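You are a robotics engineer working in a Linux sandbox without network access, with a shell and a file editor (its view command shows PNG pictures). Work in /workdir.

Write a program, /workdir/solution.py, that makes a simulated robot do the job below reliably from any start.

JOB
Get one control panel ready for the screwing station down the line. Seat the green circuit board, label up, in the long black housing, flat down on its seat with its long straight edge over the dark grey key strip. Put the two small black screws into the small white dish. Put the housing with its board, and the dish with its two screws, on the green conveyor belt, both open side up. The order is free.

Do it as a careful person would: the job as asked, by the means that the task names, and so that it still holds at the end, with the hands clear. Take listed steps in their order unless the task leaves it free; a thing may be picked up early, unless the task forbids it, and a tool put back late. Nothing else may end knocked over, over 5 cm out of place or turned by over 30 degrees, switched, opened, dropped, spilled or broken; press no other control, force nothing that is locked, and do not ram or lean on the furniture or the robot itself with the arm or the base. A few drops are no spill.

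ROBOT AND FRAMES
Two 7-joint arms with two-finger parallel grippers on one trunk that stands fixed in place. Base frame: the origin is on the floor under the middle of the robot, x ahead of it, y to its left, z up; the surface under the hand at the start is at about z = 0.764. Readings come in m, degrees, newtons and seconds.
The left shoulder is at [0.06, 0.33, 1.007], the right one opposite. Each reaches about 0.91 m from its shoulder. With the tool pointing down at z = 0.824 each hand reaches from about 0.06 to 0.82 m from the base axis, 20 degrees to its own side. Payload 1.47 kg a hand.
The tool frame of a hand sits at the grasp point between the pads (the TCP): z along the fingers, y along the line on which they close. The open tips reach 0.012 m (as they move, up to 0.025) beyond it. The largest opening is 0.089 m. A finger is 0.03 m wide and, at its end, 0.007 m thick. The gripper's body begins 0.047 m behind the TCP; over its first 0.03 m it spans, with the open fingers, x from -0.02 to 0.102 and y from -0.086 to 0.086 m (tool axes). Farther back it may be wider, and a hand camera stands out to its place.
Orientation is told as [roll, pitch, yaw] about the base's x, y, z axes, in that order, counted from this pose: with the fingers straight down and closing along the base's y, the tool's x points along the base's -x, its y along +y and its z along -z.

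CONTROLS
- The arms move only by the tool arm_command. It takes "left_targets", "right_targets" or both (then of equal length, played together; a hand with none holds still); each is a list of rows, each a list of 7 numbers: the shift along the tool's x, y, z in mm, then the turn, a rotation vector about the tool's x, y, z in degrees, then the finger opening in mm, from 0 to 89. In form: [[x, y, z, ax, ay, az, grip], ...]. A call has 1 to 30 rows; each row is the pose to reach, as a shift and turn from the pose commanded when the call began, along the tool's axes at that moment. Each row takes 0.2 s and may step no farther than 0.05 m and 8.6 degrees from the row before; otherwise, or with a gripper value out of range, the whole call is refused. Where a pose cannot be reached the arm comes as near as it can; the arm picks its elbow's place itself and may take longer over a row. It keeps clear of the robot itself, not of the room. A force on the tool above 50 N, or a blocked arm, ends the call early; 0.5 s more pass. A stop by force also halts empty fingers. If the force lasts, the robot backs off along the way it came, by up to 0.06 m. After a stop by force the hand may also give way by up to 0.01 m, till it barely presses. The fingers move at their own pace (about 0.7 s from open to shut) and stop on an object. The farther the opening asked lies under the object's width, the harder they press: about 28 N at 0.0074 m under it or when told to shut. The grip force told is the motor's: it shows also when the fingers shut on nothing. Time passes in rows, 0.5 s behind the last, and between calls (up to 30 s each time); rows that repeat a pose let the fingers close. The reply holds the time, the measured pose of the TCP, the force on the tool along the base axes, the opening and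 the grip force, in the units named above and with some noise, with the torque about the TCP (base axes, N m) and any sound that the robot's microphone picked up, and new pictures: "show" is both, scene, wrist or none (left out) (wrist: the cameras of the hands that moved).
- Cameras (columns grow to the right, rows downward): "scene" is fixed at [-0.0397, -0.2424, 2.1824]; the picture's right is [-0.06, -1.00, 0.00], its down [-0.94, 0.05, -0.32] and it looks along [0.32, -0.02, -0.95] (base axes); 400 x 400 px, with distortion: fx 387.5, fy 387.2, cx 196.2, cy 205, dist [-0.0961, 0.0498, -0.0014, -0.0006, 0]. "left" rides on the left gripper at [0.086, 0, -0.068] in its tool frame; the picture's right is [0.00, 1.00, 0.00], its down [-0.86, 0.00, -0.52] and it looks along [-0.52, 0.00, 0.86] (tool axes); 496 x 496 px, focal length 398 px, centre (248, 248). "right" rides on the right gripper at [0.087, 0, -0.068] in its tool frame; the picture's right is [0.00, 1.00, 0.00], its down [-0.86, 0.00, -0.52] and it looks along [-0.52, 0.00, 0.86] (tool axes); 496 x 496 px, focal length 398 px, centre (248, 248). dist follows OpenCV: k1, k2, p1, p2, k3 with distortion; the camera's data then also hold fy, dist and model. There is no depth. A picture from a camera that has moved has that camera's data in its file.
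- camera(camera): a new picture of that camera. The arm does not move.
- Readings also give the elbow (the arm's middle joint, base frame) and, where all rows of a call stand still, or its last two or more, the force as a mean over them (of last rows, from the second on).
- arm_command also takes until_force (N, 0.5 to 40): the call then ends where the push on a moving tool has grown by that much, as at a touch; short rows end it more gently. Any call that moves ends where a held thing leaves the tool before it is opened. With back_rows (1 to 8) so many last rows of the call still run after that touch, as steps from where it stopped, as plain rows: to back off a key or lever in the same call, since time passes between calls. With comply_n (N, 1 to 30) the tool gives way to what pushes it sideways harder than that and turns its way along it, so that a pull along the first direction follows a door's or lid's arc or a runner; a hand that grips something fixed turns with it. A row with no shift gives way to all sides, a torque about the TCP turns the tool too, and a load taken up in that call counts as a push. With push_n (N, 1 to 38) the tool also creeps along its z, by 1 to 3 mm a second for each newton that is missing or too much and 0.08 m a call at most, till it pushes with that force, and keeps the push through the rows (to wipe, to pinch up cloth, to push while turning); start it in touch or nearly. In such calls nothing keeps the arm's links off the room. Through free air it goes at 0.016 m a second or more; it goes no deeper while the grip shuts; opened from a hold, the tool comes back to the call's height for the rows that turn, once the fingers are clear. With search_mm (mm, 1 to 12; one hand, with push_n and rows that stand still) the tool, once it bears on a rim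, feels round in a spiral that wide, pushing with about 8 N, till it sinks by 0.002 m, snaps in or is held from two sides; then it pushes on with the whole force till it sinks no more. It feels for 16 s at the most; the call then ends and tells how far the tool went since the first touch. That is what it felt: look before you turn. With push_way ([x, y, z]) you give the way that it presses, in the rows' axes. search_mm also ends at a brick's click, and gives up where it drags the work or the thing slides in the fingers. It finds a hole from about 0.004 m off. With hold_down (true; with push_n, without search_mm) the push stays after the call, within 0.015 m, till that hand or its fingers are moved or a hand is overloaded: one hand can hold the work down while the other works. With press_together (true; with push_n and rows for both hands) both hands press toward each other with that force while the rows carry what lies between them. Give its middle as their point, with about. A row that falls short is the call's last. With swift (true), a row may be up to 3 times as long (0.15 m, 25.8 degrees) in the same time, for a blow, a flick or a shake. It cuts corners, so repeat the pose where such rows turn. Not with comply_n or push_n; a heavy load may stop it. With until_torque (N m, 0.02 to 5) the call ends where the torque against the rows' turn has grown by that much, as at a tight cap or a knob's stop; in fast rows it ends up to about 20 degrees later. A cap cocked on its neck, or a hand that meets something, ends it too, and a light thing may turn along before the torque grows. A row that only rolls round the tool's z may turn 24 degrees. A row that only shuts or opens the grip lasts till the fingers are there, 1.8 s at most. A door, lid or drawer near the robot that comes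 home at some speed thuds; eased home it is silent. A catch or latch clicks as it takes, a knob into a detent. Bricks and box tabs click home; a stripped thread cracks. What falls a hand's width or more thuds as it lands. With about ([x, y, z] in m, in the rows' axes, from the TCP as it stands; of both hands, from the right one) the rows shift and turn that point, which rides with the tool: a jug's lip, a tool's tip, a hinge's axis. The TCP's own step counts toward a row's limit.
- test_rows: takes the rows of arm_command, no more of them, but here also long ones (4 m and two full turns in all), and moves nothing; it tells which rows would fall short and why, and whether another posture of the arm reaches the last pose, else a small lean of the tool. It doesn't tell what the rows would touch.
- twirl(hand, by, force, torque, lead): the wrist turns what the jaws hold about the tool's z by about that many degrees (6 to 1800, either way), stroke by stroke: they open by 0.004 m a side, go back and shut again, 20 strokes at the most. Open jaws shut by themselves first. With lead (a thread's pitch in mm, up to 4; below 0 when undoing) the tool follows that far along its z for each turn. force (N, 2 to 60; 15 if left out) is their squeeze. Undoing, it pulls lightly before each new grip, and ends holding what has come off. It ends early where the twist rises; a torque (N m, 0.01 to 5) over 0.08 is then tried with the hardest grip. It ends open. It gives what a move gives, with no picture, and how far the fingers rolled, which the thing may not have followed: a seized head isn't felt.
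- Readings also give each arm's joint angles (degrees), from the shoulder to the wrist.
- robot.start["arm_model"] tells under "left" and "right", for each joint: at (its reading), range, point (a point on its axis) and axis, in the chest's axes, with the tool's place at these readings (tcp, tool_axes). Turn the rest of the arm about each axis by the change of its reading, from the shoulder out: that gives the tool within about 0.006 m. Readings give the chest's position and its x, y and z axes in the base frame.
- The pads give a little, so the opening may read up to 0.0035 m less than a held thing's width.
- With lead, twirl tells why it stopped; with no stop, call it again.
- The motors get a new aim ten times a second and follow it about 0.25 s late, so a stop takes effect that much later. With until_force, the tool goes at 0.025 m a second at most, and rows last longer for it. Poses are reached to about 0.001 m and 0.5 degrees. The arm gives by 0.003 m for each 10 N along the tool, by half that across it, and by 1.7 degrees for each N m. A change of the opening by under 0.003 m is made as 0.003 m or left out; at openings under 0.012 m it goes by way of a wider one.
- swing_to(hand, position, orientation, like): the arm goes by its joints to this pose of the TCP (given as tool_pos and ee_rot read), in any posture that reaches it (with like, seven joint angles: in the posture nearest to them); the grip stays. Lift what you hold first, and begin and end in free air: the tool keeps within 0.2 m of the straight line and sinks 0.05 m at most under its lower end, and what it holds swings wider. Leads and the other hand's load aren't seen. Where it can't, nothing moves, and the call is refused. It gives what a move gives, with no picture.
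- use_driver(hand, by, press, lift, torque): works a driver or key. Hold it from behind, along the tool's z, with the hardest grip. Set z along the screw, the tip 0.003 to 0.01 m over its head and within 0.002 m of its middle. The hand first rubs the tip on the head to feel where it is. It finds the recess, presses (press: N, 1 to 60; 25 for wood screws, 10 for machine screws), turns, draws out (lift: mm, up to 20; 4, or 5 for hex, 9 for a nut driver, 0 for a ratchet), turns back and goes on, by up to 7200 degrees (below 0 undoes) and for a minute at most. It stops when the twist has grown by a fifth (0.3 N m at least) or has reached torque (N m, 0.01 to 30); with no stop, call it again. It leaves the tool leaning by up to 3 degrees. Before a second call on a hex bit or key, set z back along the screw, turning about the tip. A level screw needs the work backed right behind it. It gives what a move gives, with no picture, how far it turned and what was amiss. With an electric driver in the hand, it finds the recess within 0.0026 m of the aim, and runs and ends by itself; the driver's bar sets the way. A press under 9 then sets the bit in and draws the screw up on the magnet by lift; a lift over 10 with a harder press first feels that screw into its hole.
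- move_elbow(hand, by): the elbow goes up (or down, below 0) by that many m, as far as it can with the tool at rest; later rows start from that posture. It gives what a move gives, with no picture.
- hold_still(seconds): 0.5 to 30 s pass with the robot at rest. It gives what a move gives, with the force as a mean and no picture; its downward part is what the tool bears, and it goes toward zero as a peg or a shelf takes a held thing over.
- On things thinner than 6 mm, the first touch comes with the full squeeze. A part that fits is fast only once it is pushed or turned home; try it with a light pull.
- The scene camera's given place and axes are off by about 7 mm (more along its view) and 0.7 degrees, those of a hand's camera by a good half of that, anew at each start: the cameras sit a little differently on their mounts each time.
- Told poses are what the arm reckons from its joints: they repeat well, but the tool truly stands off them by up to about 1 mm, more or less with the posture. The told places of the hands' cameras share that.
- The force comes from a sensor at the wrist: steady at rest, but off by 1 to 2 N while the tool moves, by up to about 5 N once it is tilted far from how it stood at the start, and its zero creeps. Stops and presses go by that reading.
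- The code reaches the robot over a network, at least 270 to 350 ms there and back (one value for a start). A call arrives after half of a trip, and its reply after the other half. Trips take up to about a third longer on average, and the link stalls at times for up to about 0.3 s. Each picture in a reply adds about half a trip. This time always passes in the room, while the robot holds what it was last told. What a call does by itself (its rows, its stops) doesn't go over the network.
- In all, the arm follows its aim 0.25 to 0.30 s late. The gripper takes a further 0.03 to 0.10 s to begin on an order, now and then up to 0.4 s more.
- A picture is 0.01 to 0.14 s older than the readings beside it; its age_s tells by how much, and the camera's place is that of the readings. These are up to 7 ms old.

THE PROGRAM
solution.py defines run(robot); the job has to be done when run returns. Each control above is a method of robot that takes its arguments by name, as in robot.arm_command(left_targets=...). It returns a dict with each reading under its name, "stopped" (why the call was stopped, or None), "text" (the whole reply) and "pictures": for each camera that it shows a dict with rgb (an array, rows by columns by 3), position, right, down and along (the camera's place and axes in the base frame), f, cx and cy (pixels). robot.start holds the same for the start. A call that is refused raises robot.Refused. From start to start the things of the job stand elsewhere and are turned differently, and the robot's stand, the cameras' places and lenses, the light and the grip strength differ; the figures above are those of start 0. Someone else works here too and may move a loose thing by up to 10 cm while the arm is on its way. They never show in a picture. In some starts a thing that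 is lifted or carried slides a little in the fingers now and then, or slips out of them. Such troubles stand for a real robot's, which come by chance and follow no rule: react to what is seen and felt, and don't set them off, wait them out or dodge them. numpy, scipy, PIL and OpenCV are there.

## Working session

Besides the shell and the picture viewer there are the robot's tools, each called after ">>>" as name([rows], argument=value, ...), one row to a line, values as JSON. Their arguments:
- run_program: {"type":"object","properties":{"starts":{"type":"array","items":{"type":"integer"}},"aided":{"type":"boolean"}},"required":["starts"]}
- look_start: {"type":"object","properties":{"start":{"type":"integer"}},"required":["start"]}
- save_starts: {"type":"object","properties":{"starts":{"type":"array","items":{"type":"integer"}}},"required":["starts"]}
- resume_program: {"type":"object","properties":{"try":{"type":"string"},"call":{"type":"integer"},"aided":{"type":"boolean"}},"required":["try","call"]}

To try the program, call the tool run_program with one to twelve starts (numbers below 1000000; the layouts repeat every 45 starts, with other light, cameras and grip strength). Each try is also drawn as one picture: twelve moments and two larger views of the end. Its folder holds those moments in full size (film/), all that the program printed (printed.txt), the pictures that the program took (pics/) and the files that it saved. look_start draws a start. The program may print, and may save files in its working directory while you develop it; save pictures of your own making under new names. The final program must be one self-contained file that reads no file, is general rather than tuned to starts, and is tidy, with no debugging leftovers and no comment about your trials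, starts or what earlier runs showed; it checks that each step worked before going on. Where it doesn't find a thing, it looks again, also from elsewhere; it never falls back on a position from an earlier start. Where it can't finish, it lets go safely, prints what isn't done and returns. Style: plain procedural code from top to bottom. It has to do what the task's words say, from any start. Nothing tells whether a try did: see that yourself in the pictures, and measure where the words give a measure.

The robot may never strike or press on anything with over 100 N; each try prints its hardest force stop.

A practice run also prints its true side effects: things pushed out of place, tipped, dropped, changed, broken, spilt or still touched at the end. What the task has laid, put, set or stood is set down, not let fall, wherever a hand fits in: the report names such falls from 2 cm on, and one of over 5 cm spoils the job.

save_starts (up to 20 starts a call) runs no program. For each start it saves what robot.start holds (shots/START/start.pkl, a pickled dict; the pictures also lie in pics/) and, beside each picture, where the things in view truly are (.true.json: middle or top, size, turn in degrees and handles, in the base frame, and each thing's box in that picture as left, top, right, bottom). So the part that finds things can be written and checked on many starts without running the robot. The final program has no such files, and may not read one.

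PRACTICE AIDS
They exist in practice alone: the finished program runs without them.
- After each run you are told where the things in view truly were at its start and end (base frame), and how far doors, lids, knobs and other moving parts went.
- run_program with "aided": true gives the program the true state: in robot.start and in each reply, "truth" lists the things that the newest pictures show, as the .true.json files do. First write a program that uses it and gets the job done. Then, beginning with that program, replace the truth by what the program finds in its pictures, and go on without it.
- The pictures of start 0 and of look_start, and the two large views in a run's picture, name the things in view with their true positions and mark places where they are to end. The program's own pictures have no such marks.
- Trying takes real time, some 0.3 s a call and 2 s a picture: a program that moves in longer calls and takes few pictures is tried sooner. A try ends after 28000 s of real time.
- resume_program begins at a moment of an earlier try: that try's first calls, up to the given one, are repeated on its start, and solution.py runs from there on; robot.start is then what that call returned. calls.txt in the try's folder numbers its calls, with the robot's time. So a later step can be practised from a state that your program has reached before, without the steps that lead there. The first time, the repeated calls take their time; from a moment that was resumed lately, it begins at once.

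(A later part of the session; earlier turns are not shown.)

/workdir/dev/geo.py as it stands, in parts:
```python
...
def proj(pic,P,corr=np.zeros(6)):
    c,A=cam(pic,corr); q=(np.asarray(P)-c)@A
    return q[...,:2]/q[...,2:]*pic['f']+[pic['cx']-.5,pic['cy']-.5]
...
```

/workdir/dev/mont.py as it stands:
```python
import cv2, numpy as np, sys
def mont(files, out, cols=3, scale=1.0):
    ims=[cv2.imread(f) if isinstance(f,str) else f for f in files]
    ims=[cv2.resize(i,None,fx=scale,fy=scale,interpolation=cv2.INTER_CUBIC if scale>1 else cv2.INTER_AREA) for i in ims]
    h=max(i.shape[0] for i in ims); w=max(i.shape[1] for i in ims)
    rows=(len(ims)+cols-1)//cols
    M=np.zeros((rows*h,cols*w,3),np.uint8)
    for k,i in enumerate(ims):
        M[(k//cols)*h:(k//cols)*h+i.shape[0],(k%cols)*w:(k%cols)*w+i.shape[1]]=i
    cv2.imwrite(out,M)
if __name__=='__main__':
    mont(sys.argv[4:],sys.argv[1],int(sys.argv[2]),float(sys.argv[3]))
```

View /workdir/view/a.png

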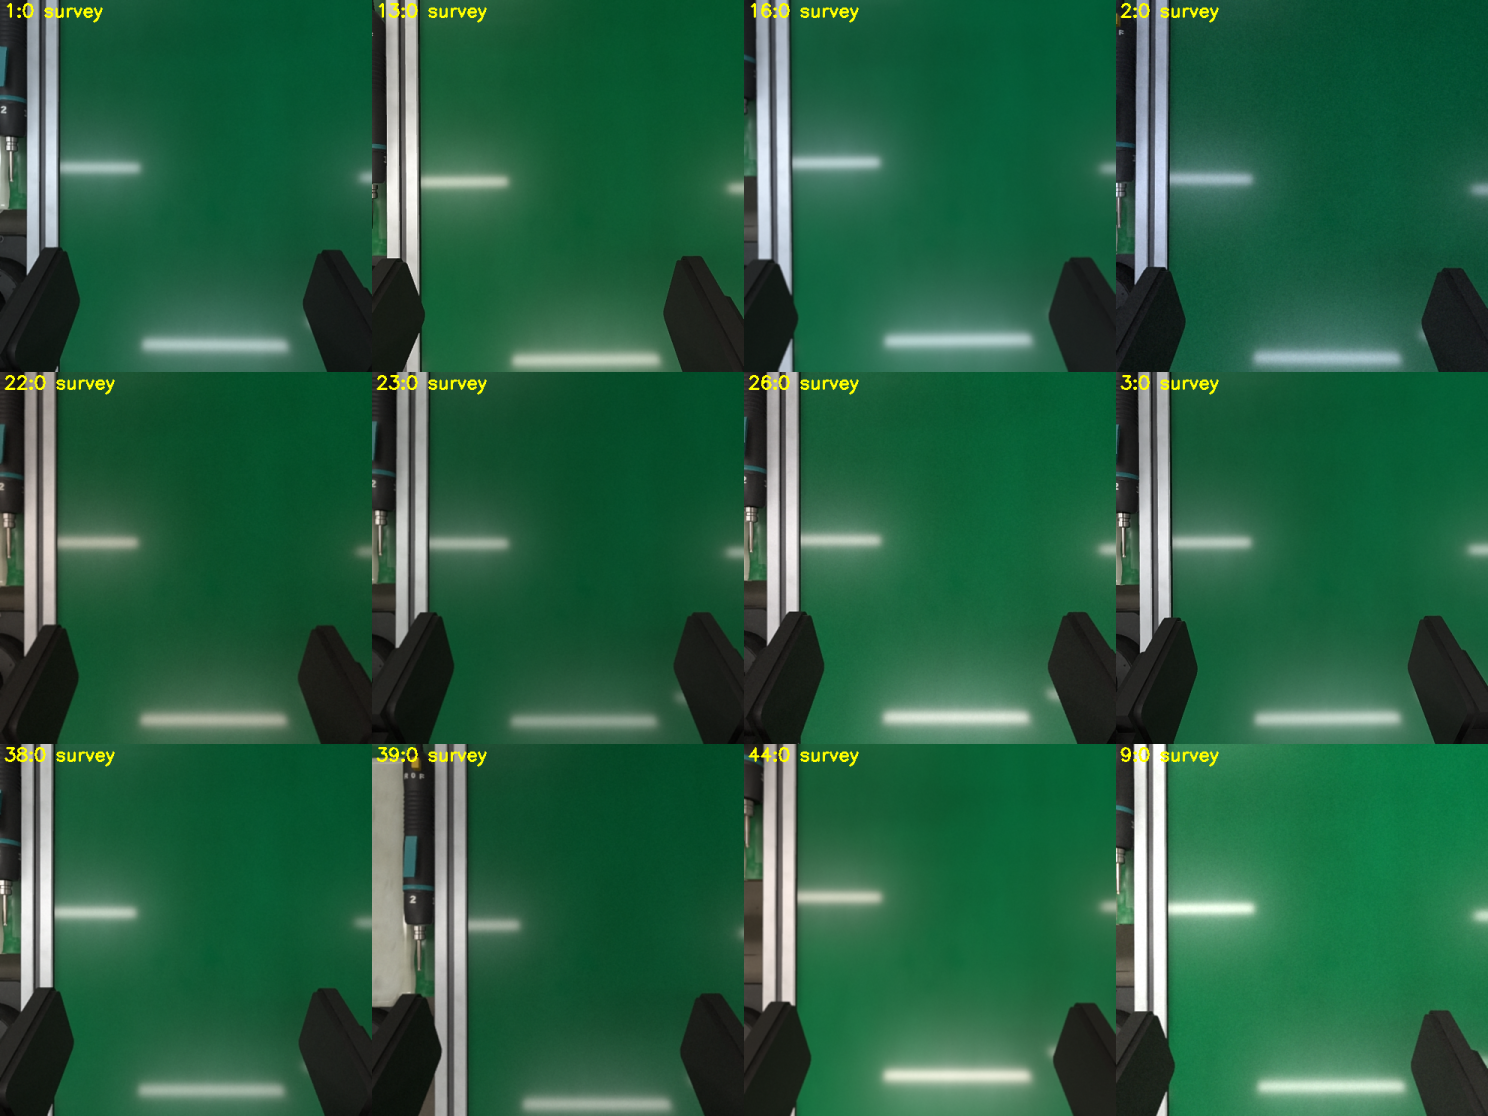

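View /workdir/view/b.png

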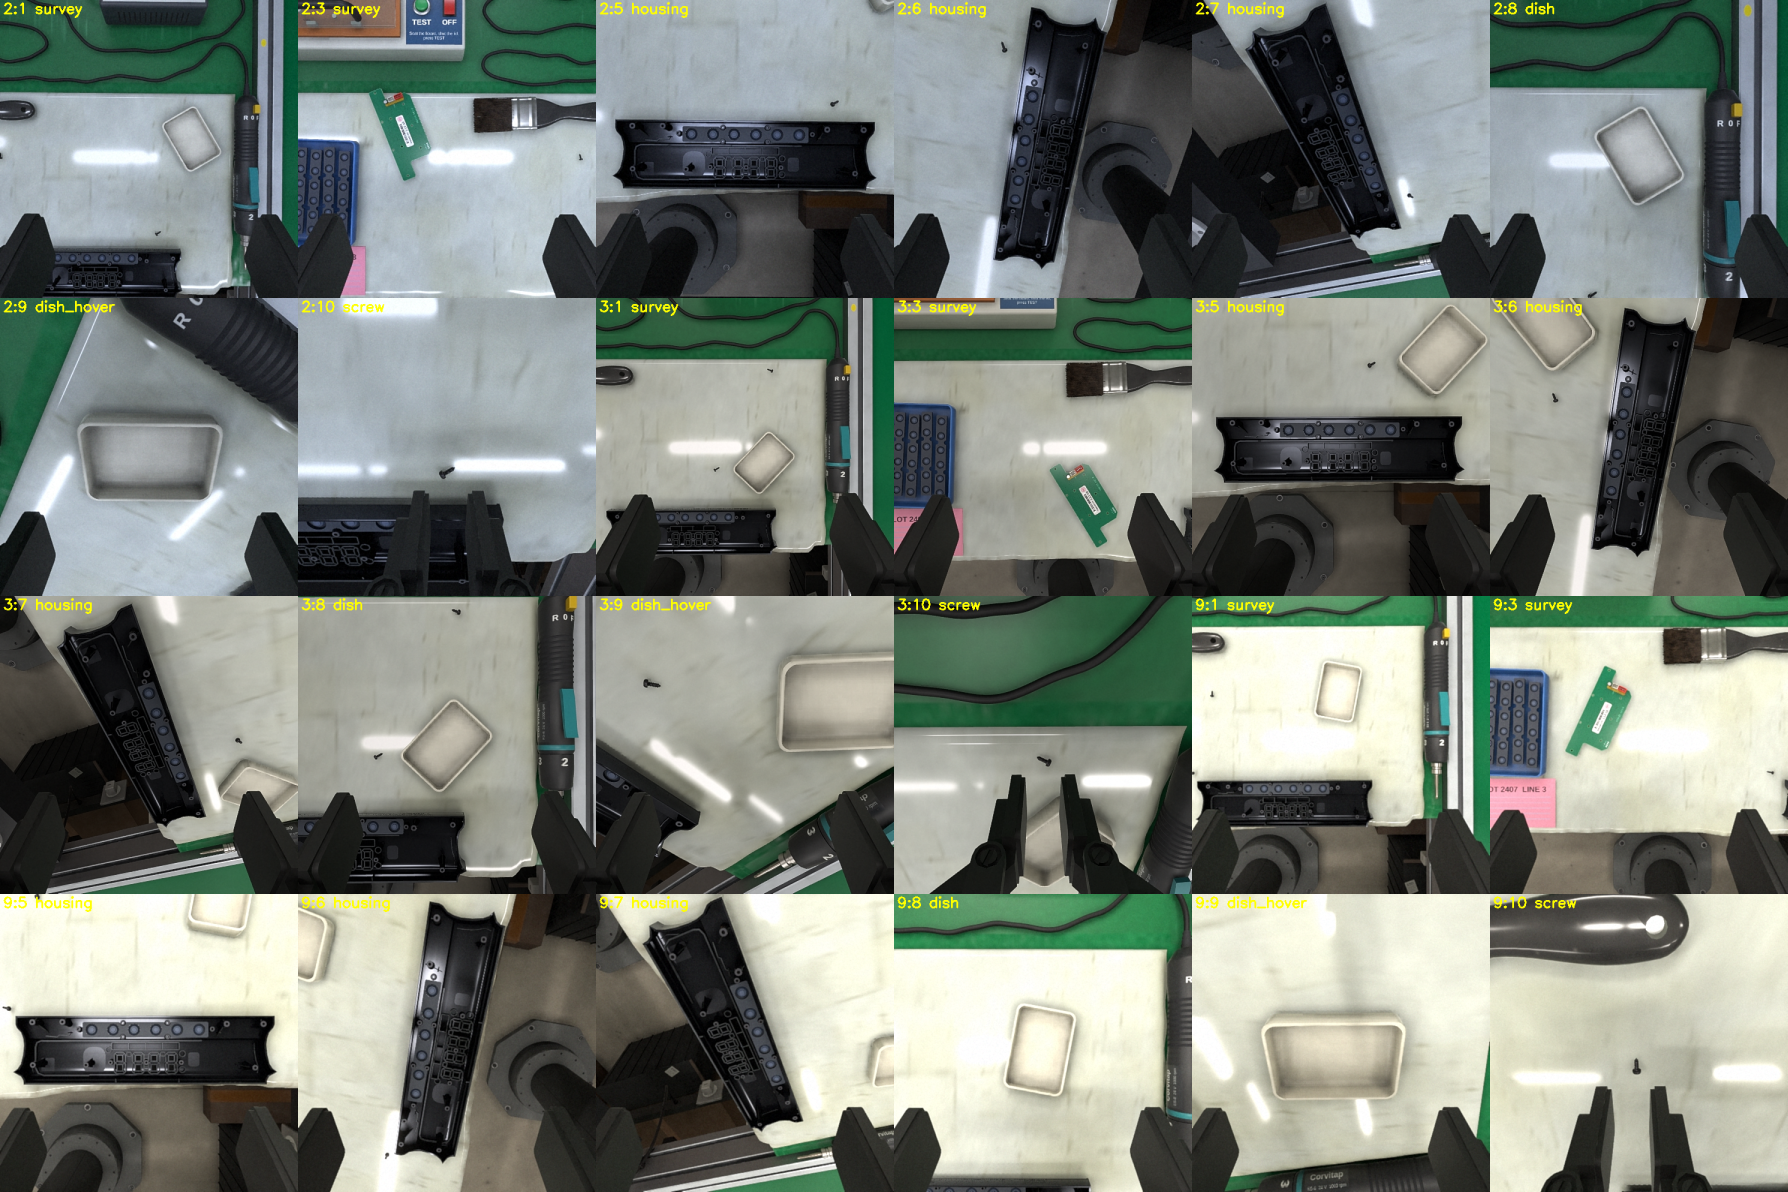

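```bash
cd /workdir; cat > dev/fm.py <<'E'
import sys,pickle; sys.path.insert(0,'dev')
from mont import *
from geo import *
from lib0 import rpy
L=pickle.load(open('runs/005_start0/log.pkl','rb'))
corr=np.r_[np.array([-2.5,-.69,-.84])/1000,np.radians([-.185,-.268,.08])]
ims=[]
for i in range(8):
    tag,h,pic,r,(p,R)=L[i]; w=r['right_width']
    tip=np.interp(w,[.03,.05,.07,.089],[.0247,.0226,.0183,.012])
    im=pic['rgb'][...,::-1].copy(); im=np.clip(im.astype(float)*1.8,0,255).astype(np.uint8)
    for s in (-1,1):
        for part in ([(.013,0,.009,0),(.017,0,.016,.03),(.017,0,.024,.05)],[(.017,.004,.028,.045),(.02,.004,.06,.075)]):
            P=np.array([[sx*x,s*(w/2+y),tip-z] for x,y0,y1,z in part for sx in (-1,1) for y in (y0,y1)])
            uv=proj(pic,p+P@R.T,corr)
            cv2.polylines(im,[cv2.convexHull(uv.astype(np.int32))],True,(0,255,255))
    ims.append(im[200:])
mont(ims,'view/a.png',4,1)
E
python dev/fm.py; python - <<'E'
import json,glob
for f in glob.glob('/workdir/shots/0/pics/*.true.json')+glob.glob('/workdir/shots/9/pics/*scene.true.json'):
    for t in json.load(open(f))['things']:
        if (t.get('centre') or t.get('top'))[0]>0.7: print(t)
E
```

```text
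{'name': 'direction switch', 'centre': [0.715, -0.484, 0.791], 'handles': [[0.715, -0.485, 0.793]], 'moves': 'slides', 'axis': [0.0, -1.0, -0.07], 'now': 0.005, 'shut_open': [-0.005, 0.005]}
{'name': 'broad dust brush', 'centre': [0.711, -0.04, 0.768], 'size': [0.22, 0.051, 0.017], 'yaw': 92.0, 'tilt': 0, 'foot_top_z': [0.76, 0.777], 'handles': [[0.713, -0.104, 0.768]], 'box': [231, 256, 289, 279]}Traceback (most recent call last):
  File "/workdir/dev/fm.py", line 9, in <module>
    tag,h,pic,r,(p,R)=L[i]; w=r['right_width']
                              ~^^^^^^^^^^^^^^^
KeyError: 'right_width'
```

View /workdir/view/a.png

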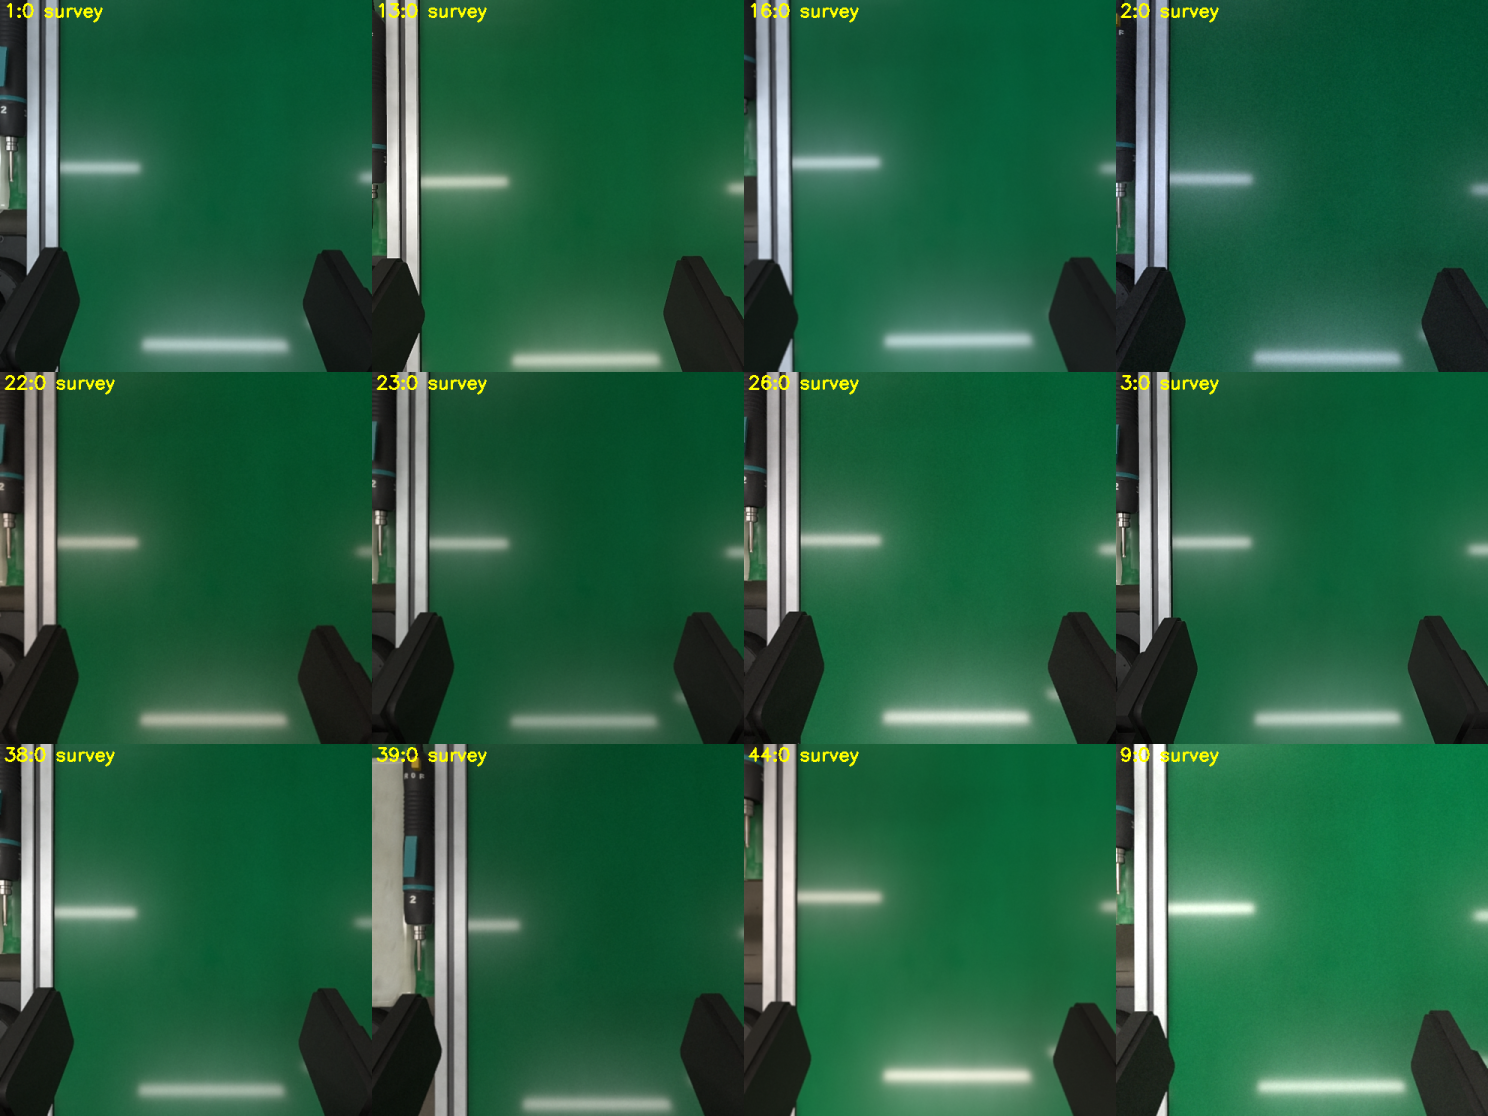

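```bash
cd /workdir; python - <<'E'
import pickle
L=pickle.load(open('runs/005_start0/log.pkl','rb'))
print(L[0][3].keys(), L[0][2].keys(), {k:v for k,v in L[0][2].items() if k!='rgb'})
E
sed -i "s/w=r\['right_width'\]/w=[89,70,50,30,20,14,8,0][i]\/1000/" dev/fm.py; python dev/fm.py
```

```text
dict_keys(['stopped', 'text', 'taken', 'truth']) dict_keys(['position', 'right', 'down', 'along', 'f', 'cx', 'cy', 'age_s', 'rgb']) {'position': array([ 0.6074, -0.3523,  0.864 ]), 'right': array([-6.3e-03, -1.0e+00, -8.0e-04]), 'down': array([-0.8551,  0.005 ,  0.5184]), 'along': array([-0.5184,  0.0039, -0.8551]), 'f': 397.6, 'cx': 248.0, 'cy': 248.0, 'age_s': 0.053}
```

View /workdir/view/a.png

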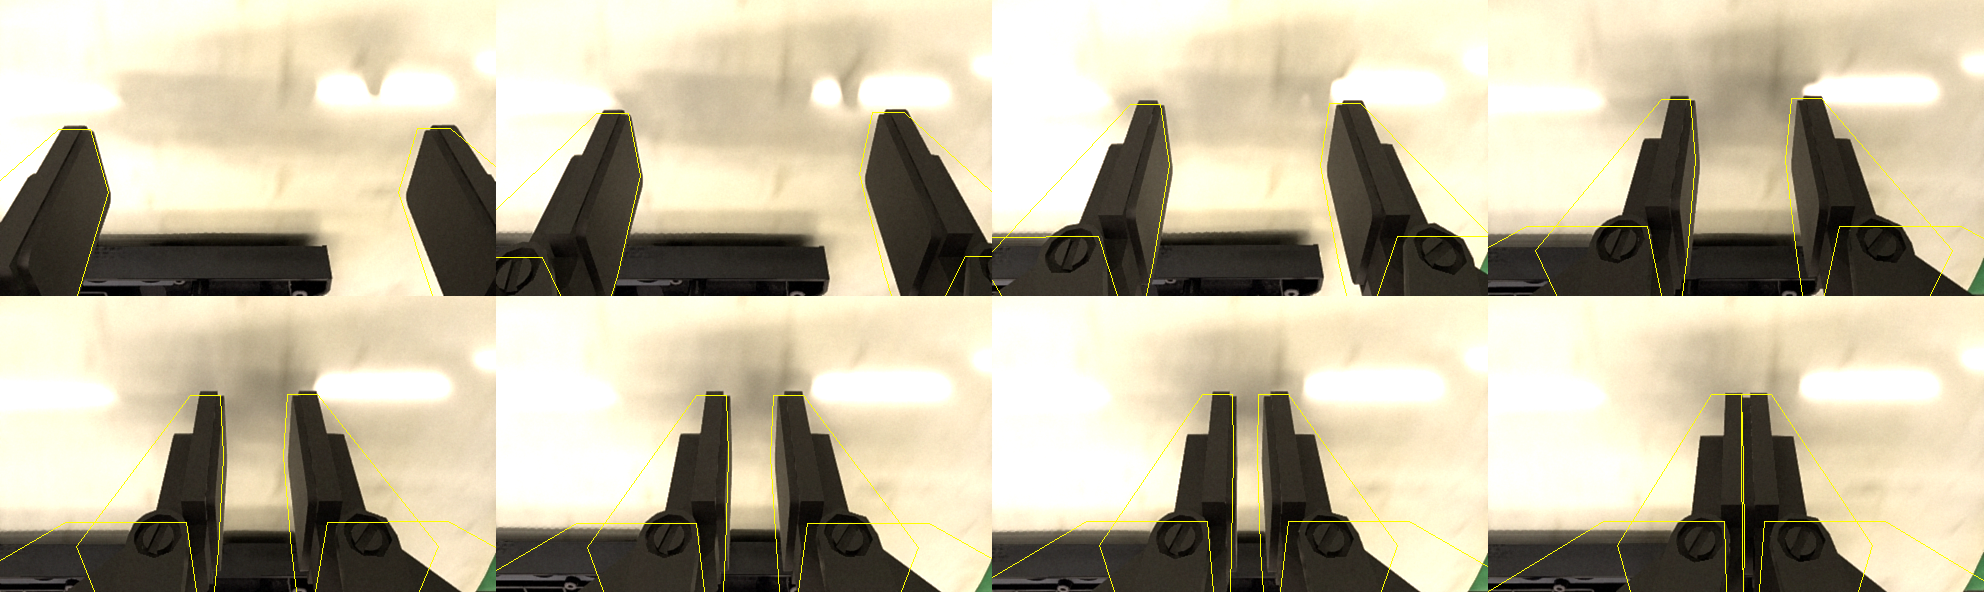

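```bash
mkdir -p /workdir/src; cd /workdir; cat > src/a_head.py <<'E'
"""Gets one control panel and its two screws ready on the conveyor belt.

Poses are 4 x 4 matrices in the base frame, in metres. A hand's pose has its origin at the
TCP, z up into the wrist, x toward the hand's camera and y along the line on which the
fingers close. A part's pose has its origin under the part's middle, where it stands, and
y along its length. The shapes of the parts are given in millimetres.
"""
import cv2
import numpy as np
from scipy.optimize import least_squares
from scipy.spatial.transform import Rotation

MM = 0.001
MAT_Z = 0.760
BELT_Z = 0.764

SHOULDER = {"left": np.array([0.06, 0.33]), "right": np.array([0.06, -0.33])}
REACH = 0.68
CAMERA_AT = np.array([0.086, 0.0, 0.068])
CAMERA_SLANT = 31.1

# The housing has its key strip, and the board its long straight edge, on the side of +x.
BOSSES = [(21.7, -70.3, 14.6), (21.7, 67.8, 14.6), (13.6, -24.2, 14.6), (13.6, 22.2, 14.6),
          (28.3, -24.3, 14.6), (28.4, 22.3, 14.6), (-12.8, -38.3, 14.6), (-12.8, -2.3, 14.6),
          (-12.8, 34.7, 14.6)]
POSTS = [(-16.9, -108.2, 28.6), (26.1, -119.1, 22.6), (25.7, -80.2, 29.8), (-13.8, 55.6, 30.6),
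         (-13.8, 106.7, 30.4), (27.7, 78.6, 29.9), (27.7, 108.5, 28.0)]
KEYS = [(21.2, y, 11.1) for y in (-57.2, -34.5, -12.3, 10.5, 32.2, 54.6)]
BOARD_TOP = 4.1
HOLES = [(19.8, 67.9), (19.8, -70.2), (11.8, 22.3), (26.4, 22.3), (11.8, -24.4), (26.4, -24.4),
         (-14.8, 34.8), (-14.8, -2.3), (-14.8, -38.4)]

cell = {}


class Setback(Exception):
    """A step did not work out; it has to begin again with a new look."""
E
cat > src/b_geo.py <<'E'


# ---------------------------------------------------------------- poses and shapes

def frame(x=0.0, y=0.0, z=0.0, yaw=0.0, pitch=0.0, roll=0.0):
    pose = np.eye(4)
    pose[:3, :3] = Rotation.from_euler("xyz", [roll, pitch, yaw], degrees=True).as_matrix()
    pose[:3, 3] = x, y, z
    return pose


def screw_step(step):
    """The pose for a shift (mm) followed by a rotation vector (degrees)."""
    pose = frame(*(MM * np.asarray(step[:3])))
    pose[:3, :3] = Rotation.from_rotvec(step[3:], degrees=True).as_matrix()
    return pose


def step_between(start, end):
    """The shift (mm) and the rotation vector (degrees) from one pose to another."""
    change = np.linalg.inv(start) @ end
    return np.r_[change[:3, 3] / MM, Rotation.from_matrix(change[:3, :3]).as_rotvec(degrees=True)]


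def apply(pose, points):
    return np.asarray(points) @ pose[:3, :3].T + pose[:3, 3]


def heading(pose):
    return np.degrees(np.arctan2(pose[1, 0], pose[0, 0]))


def lean(pose):
    return np.degrees(np.arccos(np.clip(pose[2, 2], -1, 1)))


def wrap(angle):
    return (angle + 180) % 360 - 180


def gap(first, second):
    return np.linalg.norm(first[:2, 3] - second[:2, 3])


def grid(half_x, half_y, pitch):
    count_x, count_y = round(half_x / pitch), round(half_y / pitch)
    return np.mgrid[-count_x:count_x + 1, -count_y:count_y + 1].astype(np.float32) * pitch


def box(x, y, half_x, half_y, corner=0.0):
    """Distance from a rectangle with rounded corners, below 0 inside it."""
    u, v = np.abs(x) - half_x + corner, np.abs(y) - half_y + corner
    return np.hypot(np.maximum(u, 0), np.maximum(v, 0)) + np.minimum(np.maximum(u, v), 0) - corner


def board_edge(x, y):
    body = np.maximum(box(x, y + 2.8, 29.3, 51.3), (np.abs(y + 2.8) - x - 73.6) * 0.707)
    return np.minimum(body, box(x - 19.0, y, 10.3, 73.9, 2.5))


def board_print(x, y):
    """Distance from the label and the connector, which are not green."""
    return np.minimum(box(x + 1.15, y - 1.85, 5.85, 25.15, 1.0), box(x + 4.0, y + 50.0, 16.0, 5.0))


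def housing_edge(x, y):
    return box(x, y, 35.0, 127.0)


def dish_edge(x, y):
    return box(x, y, 30.0, 42.5, 6.0)


def board_stencil(x, y):
    edge = board_edge(x, y)
    return np.where(edge < 0, np.where(board_print(x, y) < 0, -2.5, 1.0), -1.0 * (edge < 10))


def housing_stencil(x, y):
    edge = housing_edge(x, y)
    beside_board = board_edge(x - 2.0, y) > 3
    return np.where(edge < 0, 0.3 + 0.7 * beside_board, -1.0 * (edge < 10))


def dish_stencil(x, y):
    off_rim = np.abs(dish_edge(x, y) + 1.2)
    return np.where(off_rim < 1.3, 1.0, -0.4 * (off_rim > 2.0) * (off_rim < 5.0))


def ring_stencil(inner, outer):
    radius = np.hypot(*grid(outer + 1.3, outer + 1.3, 0.2))
    ring = ((radius >= inner) & (radius < outer)).astype(np.float32)
    return cv2.GaussianBlur(ring, (0, 0), 1.5)
E
cat > src/c_vis.py <<'E'


# ---------------------------------------------------------------- pictures

def make_view(hand, picture, hand_pose, opening):
    """A picture as layers of light and greenness, with its camera and a mask of the fingers."""
    rgb = picture["rgb"].astype(np.float32)
    if hand not in cell["white"]:
        total = rgb.sum(axis=2)
        low, high = np.percentile(total, [65, 90])
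        cell["white"][hand] = np.median(rgb[(total >= low) & (total <= high)], axis=0)
    red, green, blue = np.moveaxis(rgb / cell["white"][hand], 2, 0)
    camera = frame(*picture["position"])
    axes = np.stack([picture["right"], picture["down"], picture["along"]], axis=1)
    camera[:3, :3] = Rotation.from_matrix(axes).as_matrix()
    view = {"hand": hand, "camera": camera, "f": picture["f"],
            "centre": np.array([picture["cx"], picture["cy"]]) - 0.5,
            "light": (red + green + blue) / 3, "green": green - (red + blue) / 2,
            "tint": np.maximum(np.abs(red - green), np.abs(blue - green))}
    hidden = np.zeros(red.shape, np.uint8)
    for side in (-1, 1):
        for link in (((14, 7, 0), (16, 17, 48)), ((17, 20, 45), (20, 40, 72))):
            corners = [(front * x, side * (opening / 2 + y), z - finger_length(opening))
                       for x, outer, z in link for y in (0, outer) for front in (-1, 1)]
            pixels = project(view, apply(hand_pose, MM * np.array(corners)))
            cv2.fillConvexPoly(hidden, cv2.convexHull(pixels.astype(np.int32)), 1)
    margin = 15 if hand in cell["mount"] else 49
    view["clear"] = 1 - cv2.dilate(hidden, np.ones((margin, margin))).astype(np.float32)
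    return view


def finger_length(opening):
    """How far the finger tips reach beyond the TCP (mm)."""
    return np.interp(opening, [30, 50, 70, 89], [24.7, 22.6, 18.3, 12.0])


def true_camera(view):
    return view["camera"] @ cell["mount"].get(view["hand"], np.eye(4))


def project(view, points, camera=None):
    camera = true_camera(view) if camera is None else camera
    seen = (np.asarray(points) - camera[:3, 3]) @ camera[:3, :3]
    return seen[..., :2] / np.maximum(seen[..., 2:], 0.01) * view["f"] + view["centre"]


def flatten(view, layer, plane, x, y):
    """A layer as it lies on the plane z = 0 of a pose, and where it can be seen there."""
    points = apply(plane, MM * np.stack([x, y, 0 * x], axis=-1))
    pixels = project(view, points).astype(np.float32)
    return (cv2.remap(layer, pixels, None, cv2.INTER_LINEAR, borderMode=cv2.BORDER_REPLICATE),
            cv2.remap(view["clear"], pixels, None, cv2.INTER_NEAREST))


def soft(value, low, high):
    """From -1 at low to 1 at high."""
    return np.clip(2 * (value - low) / (high - low) - 1, -1, 1).astype(np.float32)


def disc(size):
    return cv2.getStructuringElement(cv2.MORPH_ELLIPSE, (size, size))


def green_field(view, plane, x, y):
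    return flatten(view, soft(view["green"] / (view["light"] + 0.1), 0.05, 0.25), plane, x, y)


def dark_field(view, plane, x, y):
    return flatten(view, soft(-view["light"] - view["green"], -0.55, -0.25), plane, x, y)


def rim_field(view, plane, x, y):
    light, clear = flatten(view, view["light"], plane, x, y)
    ridge = cv2.morphologyEx(light, cv2.MORPH_TOPHAT, disc(7))
    return np.clip(ridge / 0.08, 0, 1) * (light > 0.5), clear


def sweep(views, field, stencil, plane, half, pitch, yaws):
    """Where and how well a stencil fits best on a level plane, over the given turns."""
    x, y = grid(*half, pitch)
    parts = [field(view, plane, x, y) for view in views]
    seen = sum(value * clear for value, clear in parts) / np.maximum(sum(c for _, c in parts), 1)
    u, v = grid(145, 145, pitch)
    size = np.hypot(u, v)[stencil(u, v) != 0].max()
    u, v = grid(size, size, pitch)
    best = -np.inf, None
    for yaw in yaws:
        cos, sin = np.cos(np.radians(yaw)), np.sin(np.radians(yaw))
        kernel = stencil(cos * u + sin * v, cos * v - sin * u).astype(np.float32)
        kernel /= np.abs(kernel).sum()
        scores = cv2.filter2D(seen, -1, kernel, borderType=cv2.BORDER_CONSTANT)
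        at = np.unravel_index(scores.argmax(), scores.shape)
        if scores[at] > best[0]:
            best = scores[at], plane @ frame(MM * x[at], MM * y[at], 0, yaw)
    return best


def match_marks(view, pose, marks, search):
    """The marks of a part (point, layer, stencil) that show within search mm of their place."""
    found = []
    for point, layer, stencil in marks:
        half = 0.2 * (len(stencil) // 2)
        plane = pose @ frame(*(MM * np.array(point)))
        x, y = grid(half + search, half + search, 0.2)
        patch, clear = flatten(view, view[layer], plane, x, y)
        scores = cv2.matchTemplate(patch, stencil, cv2.TM_CCOEFF_NORMED)
        row, column = np.unravel_index(scores.argmax(), scores.shape)
        whole = clear[row:row + len(stencil), column:column + len(stencil)].all()
        within = 0 < row < len(scores) - 1 and 0 < column < len(scores) - 1
        if scores[row, column] > 0.55 and whole and within:
            shift = 0.2 * MM * (np.array([row, column]) - len(scores) // 2)
            found.append((MM * np.array(point), project(view, apply(plane, [*shift, 0]))))
    return np.array([p for p, _ in found]).reshape(-1, 3), np.array([q for _, q in found]).reshape(-1, 2)


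def fit_part(views, pose, marks, freedom, searches=(5, 2), mount_freedom=None):
    """Fits a part's pose to its marks; returns it with the number of marks that agree.

    freedom tells how far the pose may be off (mm, degrees). With mount_freedom the way in
    which the camera sits on its mount is fitted, too.
    """
    hand, first = views[0]["hand"], pose
    mount = cell["mount"].get(hand, np.eye(4))
    scale = np.r_[freedom, np.zeros(6) if mount_freedom is None else mount_freedom]

    def misses(unknown):
        step = unknown * scale
        part, seat = first @ screw_step(step[:6]), mount @ screw_step(step[6:])
        return np.concatenate([project(view, apply(part, points), view["camera"] @ seat) - pixels
                               for view, (points, pixels) in zip(views, matches)])

    def errors(unknown):
        miss = misses(unknown)
        damped = miss / (1 + (miss ** 2).sum(axis=1, keepdims=True) / softness ** 2) ** 0.4
        return np.r_[damped.ravel() / 0.35, unknown]

    unknown = np.zeros(12)
    for search in searches:
        matches = [match_marks(view, pose, marks, search) for view in views]
        for softness in (3.0 * search, 1.0):
            unknown = least_squares(errors, unknown, max_nfev=30).x
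        pose = first @ screw_step(unknown[:6] * scale[:6])
        if mount_freedom is not None:
            cell["mount"][hand] = mount @ screw_step(unknown[6:] * scale[6:])
    return pose, int((np.linalg.norm(misses(unknown), axis=1) < 1.5).sum())


HOUSING_MARKS = ([(point, "light", ring_stencil(1.0, 2.2)) for point in BOSSES]
                 + [(point, "light", ring_stencil(1.2, 2.6)) for point in POSTS]
                 + [(point, "light", ring_stencil(0.0, 3.6)) for point in KEYS])
BOARD_MARKS = [((*hole, BOARD_TOP), "green", -ring_stencil(0.0, 2.1)) for hole in HOLES]
E
cat > dev/tv.py <<'E'
import sys,pickle,glob,time; sys.path.insert(0,'dev')
from mont import mont
for f in ('a_head','b_geo','c_vis'): exec(open(f'src/{f}.py').read())
np.set_printoptions(precision=2,suppress=True,linewidth=170)
def load(run,widths=None):
    L=pickle.load(open(run+'/log.pkl','rb')); cell.clear(); cell.update(white={},mount={}); return L
def mv(L,i,w=89):
    tag,h,pic,r,(p,R)=L[i]; G=np.eye(4); G[:3,:3]=R@np.diag([1,-1,-1]); G[:3,3]=p
    v=make_view(h,pic,G,w); v['rgb']=pic['rgb']; v['G']=G; return v
def tr(L,i,name):
    return [t for t in L[i][3]['truth'] if t['name']==name and 'centre' in t]
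def err(P,t,sym=360):
    return np.r_[(P[:2,3]-t['centre'][:2])*1000,(heading(P)-t['yaw']-90+sym/2)%sym-sym/2]
E
cat > dev/t1.py <<'E'
exec(open('dev/tv.py').read())
for run in sorted(glob.glob('runs/007*')):
    L=load(run); mv(L,2); V=[mv(L,i) for i in (1,2,3)]
    g=lambda n:[t for i in (1,2,3) for t in tr(L,i,n)][0]
    t0=time.time()
    sb,B=sweep(V,green_field,board_stencil,frame(.55,-.11,.764),(280,420),2,range(0,360,5))
    sh,H=sweep(V,dark_field,housing_stencil,frame(.55,-.11,.785),(280,420),2,range(-90,90,3))
    sd,D=sweep(V,rim_field,dish_stencil,frame(.55,-.11,.778),(280,420),1,range(-90,90,3))
    t1=time.time()
    print(run[9:],'B %.2f'%sb,err(B,g('circuit board')),'H %.2f'%sh,err(H,g('panel housing'),180),'D %.2f'%sd,err(D,g('screw dish'),180),'%.1f'%(t1-t0))
E
python dev/t1.py
```

```text
start1 B 0.70 [ 0. -5. -1.] H 0.71 [ 3. -1.  0.] D 0.44 [-1. -3.  0.] 1.5
start13 B 0.87 [-7.  4.  0.] H 0.68 [-5.  3.  0.] D 0.30 [-6.  3.  1.] 1.5
start16 B 0.60 [-3.  4.  2.] H 0.76 [-1.  3.  0.] D 0.19 [ 6.  3. -1.] 1.5
start2 B 0.76 [-5.  3. -2.] H 0.70 [-3.  3.  0.] D 0.42 [-6.  1. -1.] 1.5
start22 B 0.69 [-3.  0.  0.] H 0.73 [1. 1. 0.] D 0.44 [-4. -0.  0.] 1.5
start23 B 0.86 [-2. -2.  1.] H 0.71 [3. 1. 0.] D 0.40 [-2. -1.  1.] 1.5
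start26 B 0.56 [ 1. -3.  2.] H 0.72 [ 7. -1.  0.] D 0.43 [ 2. -3.  0.] 1.5
start3 B 0.86 [ 1.  2. -1.] H 0.71 [7. 1. 0.] D 0.31 [ 1.  2. -1.] 1.5
start38 B 0.85 [-0.  0. -1.] H 0.72 [3. 1. 0.] D 0.42 [ 0.  1. -2.] 1.5
start39 B 0.86 [-6. -4. -1.] H 0.70 [ 1. -1.  0.] D 0.39 [-1. -3.  0.] 1.6
start44 B 0.86 [ 0.  1. -2.] H 0.71 [-3. -1.  0.] D 0.22 [-3. -4. -1.] 1.6
start9 B 0.91 [-5.  2.  0.] H 0.75 [-7.  1.  0.] D 0.32 [-5.  1. -1.] 1.5
```

```bash
cd /workdir; cat > dev/t2.py <<'E'
exec(open('dev/tv.py').read())
import io
ims=[]
for run in sorted(glob.glob('runs/007*')):
    L=load(run); mv(L,2); V=[mv(L,i) for i in (5,6,7)]
    g=lambda n,I=(1,2,3):[t for i in I for t in tr(L,i,n)][0]
    t0=time.time(); Ht=g('panel housing')
    sh,H=sweep(V[:1],dark_field,housing_stencil,frame(*Ht['centre'][:2],.785),(200,200),1.5,np.arange(-90,90,2))
    H[2,3]=MAT_Z
    c=[fit_part(V[:1],H@frame(yaw=a),HOUSING_MARKS,(5,5,5,2,2,2)) for a in (0,180)]
    H1,n=max(c,key=lambda x:x[1])
    H0=frame(*H1[:2,3],MAT_Z,heading(H1))
    H2,n2=fit_part(V,H0,HOUSING_MARKS,(8,8,.3,.05,.05,2),(8,5,2),(4,4,4,.4,.4,.4))
    m=step_between(np.eye(4),cell['mount']['right'])
    print(run[9:],'H %.2f'%sh,[x[1] for x in c],n2,err(H2,Ht),'z%.2f'%((H2[2,3]-MAT_Z)*1000),m,'%.1f'%(time.time()-t0))
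    # board
    v=mv(L,4); Bt=g('circuit board',(4,))
    sb,B=sweep([v],green_field,board_stencil,frame(*Bt['centre'][:2],.764),(150,150),1.5,range(0,360,3)); B[2,3]=MAT_Z
    B1,nb=fit_part([v],B,BOARD_MARKS,(5,5,10,10,10,3))
    print('    B %.2f'%sb,nb,err(B1,Bt),'z%.2f lean%.2f'%((B1[2,3]-MAT_Z)*1000,lean(B1)),end='  ')
    for i in (8,9):
        v=mv(L,i); Dt=g('screw dish',(i,))
        sd,D=sweep([v],rim_field,dish_stencil,frame(*Dt['centre'][:2],.778),(200,200),1,range(-90,90,3))
        print('D %.2f'%sd,err(D,Dt,180),end='  ')
    fp=[]
    for i in (0,1,2,3,4,5,6,7,10,11):
        if i>=len(L): continue
        v=mv(L,i,89 if i<10 else 18); c=v['camera'][:2,3]
        sd,D=sweep([v],rim_field,dish_stencil,frame(*c,.778),(250,250),1,range(-90,90,6))
        if min(np.linalg.norm(D[:2,3]-g('screw dish',(j,))['centre'][:2]) for j in (8,9))>.06: fp.append(sd)
    print('fp %.2f'%max(fp))
E
python dev/t2.py
```

```text
start1 H 0.58 [15, 2] 50 [-0.83  1.75  0.44] z-0.09 [-2.62 -1.7   0.32 -0.23 -0.17 -0.77] 0.6
    B 0.73 8 [-0.51  0.85 -0.15] z-0.60 lean0.38  D 0.44 [-1.  1.  0.]  D 0.39 [-1.  1.  0.]  fp 0.17
start13 H 0.63 [14, 1] 50 [-1.59  1.05  0.5 ] z0.33 [ 4.89 -2.18  7.18  0.32  0.12  0.02] 0.7
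    B 0.81 9 [-1.61 -0.38  0.33] z-0.36 lean0.71  D 0.44 [-1.  0.  1.]  D 0.37 [-1.  0.  1.]  fp 0.21
start16 H 0.68 [14, 1] 47 [ 1.44  1.56 -0.05] z0.81 [ 3.07 -1.6  12.68  0.   -0.09  0.37] 0.7
    B 0.77 8 [1.15 0.99 0.33] z-0.17 lean0.31  D 0.42 [ 2.  1. -1.]  D 0.29 [0. 0. 2.]  fp 0.17
start2 H 0.64 [15, 1] 51 [ 0.17  2.8  -0.71] z-0.05 [-0.37 -6.24  6.58 -0.    0.03  0.34] 0.6
    B 0.69 9 [ 0.44  1.38 -0.86] z-1.12 lean0.64  D 0.41 [ 0.  2. -1.]  D 0.31 [ 0.  2. -1.]  fp 0.20
start22 H 0.56 [15, 2] 49 [-0.56  2.33  0.12] z0.20 [-1.36 -3.3  -2.59 -0.06  0.05 -0.2 ] 0.7
    B 0.78 7 [-0.81  1.    0.11] z-0.48 lean0.51  D 0.44 [-1.  1.  0.]  D 0.34 [-1.  2.  0.]  fp 0.18
start23 H 0.58 [14, 2] 49 [-1.58  1.27 -0.79] z0.10 [-1.42  1.99 -2.63  0.32 -0.02  0.52] 0.7
    B 0.70 7 [-1.82 -0.59 -0.54] z-1.05 lean0.87  D 0.41 [-1.  0. -2.]  D 0.32 [-2.  0. -2.]  fp 0.19
start26 H 0.59 [14, 2] 50 [-1.46 -0.31 -0.09] z0.24 [-2.45  1.7   0.44 -0.28  0.1   0.03] 0.7
    B 0.74 8 [-1.92 -1.52 -0.69] z-0.88 lean1.59  D 0.44 [-2. -1.  0.]  D 0.35 [-1. -1.  0.]  fp 0.19
start3 H 0.55 [14, 2] 51 [1.78 0.73 0.15] z0.43 [-1.72 -2.07 -6.94 -0.04  0.61  0.19] 0.7
    B 0.80 9 [ 1.48 -0.88  0.33] z-0.03 lean2.01  D 0.40 [ 3.  0. -1.]  D 0.30 [ 2. -1.  0.]  fp 0.19
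start38 H 0.57 [14, 2] 50 [-1.2   1.85 -0.26] z0.21 [-0.01  0.76  0.51 -0.07 -0.06  0.07] 0.6
    B 0.73 8 [-0.97  0.41 -0.03] z-0.67 lean2.30  D 0.42 [-1.  1. -2.]  D 0.34 [-1.  1.  1.]  fp 0.19
start39 H 0.66 [15, 1] 50 [ 0.76  1.66 -0.02] z-0.01 [-0.38  1.12  7.34  0.69 -0.24  0.13] 0.8
    B 0.87 9 [ 0.9  -0.16  0.41] z-0.38 lean2.36  D 0.44 [1. 1. 0.]  D 0.37 [0. 1. 0.]  fp 0.20
start44 H 0.63 [15, 1] 49 [-1.83  3.11 -0.72] z0.50 [ 0.57 -1.4   7.95  0.2  -0.4   0.47] 0.7
    B 0.73 7 [-1.67  0.85 -1.07] z-0.82 lean0.71  D 0.45 [-2.  2. -1.]  D 0.40 [-1.  1. -1.]  fp 0.13
start9 H 0.62 [15, 1] 50 [-0.14 -0.95  0.15] z0.36 [ 3.95 -5.19  6.16  0.29 -0.07 -0.07] 0.7
    B 0.72 7 [ 1.08 -2.67  0.28] z0.12 lean0.53  D 0.39 [ 0. -3.  2.]  D 0.38 [ 0. -3. -1.]  fp 0.15
```

```bash
cd /workdir; cat > dev/t3.py <<'E'
exec(open('dev/tv.py').read())
L=load('runs/005_start0'); mv(L,14)
cell['mount']['right']=screw_step([-2.5,-.69,-.84,-.185,-.268,.08])
H=frame(.419,-.249,.76)
def draw(v,P,marks,col):
    im=v.setdefault('im',cv2.resize(np.clip(v['rgb'][...,::-1]*1.5,0,255).astype(np.uint8),None,fx=2,fy=2))
    for p,_,_ in marks:
        u=project(v,apply(P,MM*np.array(p)))*2+.5; cv2.drawMarker(im,tuple(int(round(x)) for x in u),col,cv2.MARKER_CROSS,7)
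    for u in match_marks(v,P,marks,2)[1]*2+.5: cv2.circle(im,tuple(int(round(x)) for x in u),14,col)
ims=[]
for i,w in ((16,20),(17,20),(18,7),(19,7),(20,7),(21,7),(22,7),(23,20),(24,20),(25,89),(26,89),(27,89)):
    v=mv(L,i,w); Bt=tr(L,i,'circuit board')[0]
    B=frame(*Bt['centre'][:2],Bt['centre'][2]-.0055,Bt['yaw']+90)
    B1,n=fit_part([v],B,BOARD_MARKS,(5,5,10,10,10,3))
    print(i,n,'inhand',step_between(v['G'],B1),'lean %.2f'%lean(B1),end=' ')
    draw(v,B1,BOARD_MARKS,(0,255,255))
    if i>=20:
        H1,m=fit_part([v],H,HOUSING_MARKS,(3,3,1,.2,.2,1)); print('H',m,step_between(H,H1),'rel',step_between(H1,B1),end='')
        draw(v,H1,HOUSING_MARKS,(0,0,255))
    print()
    if i in(16,20,21,24,25,27): ims.append(v['im'])
V=[mv(L,i) for i in (25,26,27)]
H1,m=fit_part(V,H,HOUSING_MARKS,(3,3,1,.2,.2,1)); B1,n=fit_part(V,B,BOARD_MARKS,(5,5,10,10,10,3)); print(m,n,step_between(H1,B1))
mont(ims,'view/a.png',3,.65)
E
python dev/t3.py
```

```text
16 5 inhand [  3.47  48.79 -50.54   0.63  -0.69   0.02] lean 1.00 
17 2 inhand [  4.17  50.   -29.77   0.6   -0.16   0.02] lean 0.72 
18 1 inhand [  5.22  50.16 -29.57  -0.62  -0.2    0.22] lean 0.56 
19 2 inhand [  4.65  49.67 -30.65   0.23  -0.34  -0.12] lean 0.55 
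20 4 inhand [  6.02  49.89 -30.23   1.71  -1.69  -0.1 ] lean 2.27 H 8 [-0.43  0.24 -0.51  0.17 -0.03  0.04] rel [ 2.4  -1.09 40.48  1.44 -1.56 -0.24]
21 3 inhand [  6.85  49.54 -29.3    2.87  -3.71  -0.19] lean 4.55 H 1 [ 0.51  0.36 -0.09  0.01  0.    0.09] rel [ 2.98 -1.99 20.29  2.76 -3.62 -0.38]
22 2 inhand [  4.65  51.59 -32.55  -4.56  -0.93   8.63] lean 4.87 H 1 [ 0.38  0.18 -0.06  0.    0.    0.07] rel [ 1.63  0.4  13.54 -4.78 -1.01  8.55]
23 4 inhand [  7.01  48.89 -32.15  -0.69  -3.74  -0.23] lean 3.86 H 2 [-1.22  1.93  1.26  0.01 -0.01  1.82] rel [ 4.78 -3.82 12.96 -0.47 -3.82 -2.06]
24 8 inhand [   4.87   48.63 -114.04   -1.9    -2.2    -0.07] lean 2.70 H 4 [ 0.01  0.07 -0.37 -0.   -0.    0.05] rel [ 2.58 -1.74 12.89 -1.69 -2.1  -0.02]
25 5 inhand [ -15.77   -1.82 -106.22   -1.4    30.04    0.5 ] lean 2.05 H 5 [-0.08 -0.46 -0.65  0.01  0.08  0.03] rel [ 3.14 -1.93 13.7  -1.82 -1.04 -0.03]
26 5 inhand [ -16.39    3.71 -105.36   24.56   21.4    87.23] lean 2.59 H 7 [ 0.01 -0.19 -0.19  0.07  0.05 -0.01] rel [ 3.19 -1.98 13.61 -1.81 -1.97 -0.03]
27 6 inhand [  0.32   3.55 -58.15  -0.07  -2.04  90.13] lean 1.85 H 2 [-0.19 -0.69  0.06  0.03 -0.    0.02] rel [ 3.24  0.08 11.9  -1.18 -1.45  0.11]
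13 14 [ 3.12 -1.83 14.03 -2.25 -0.98 -0.  ]
```

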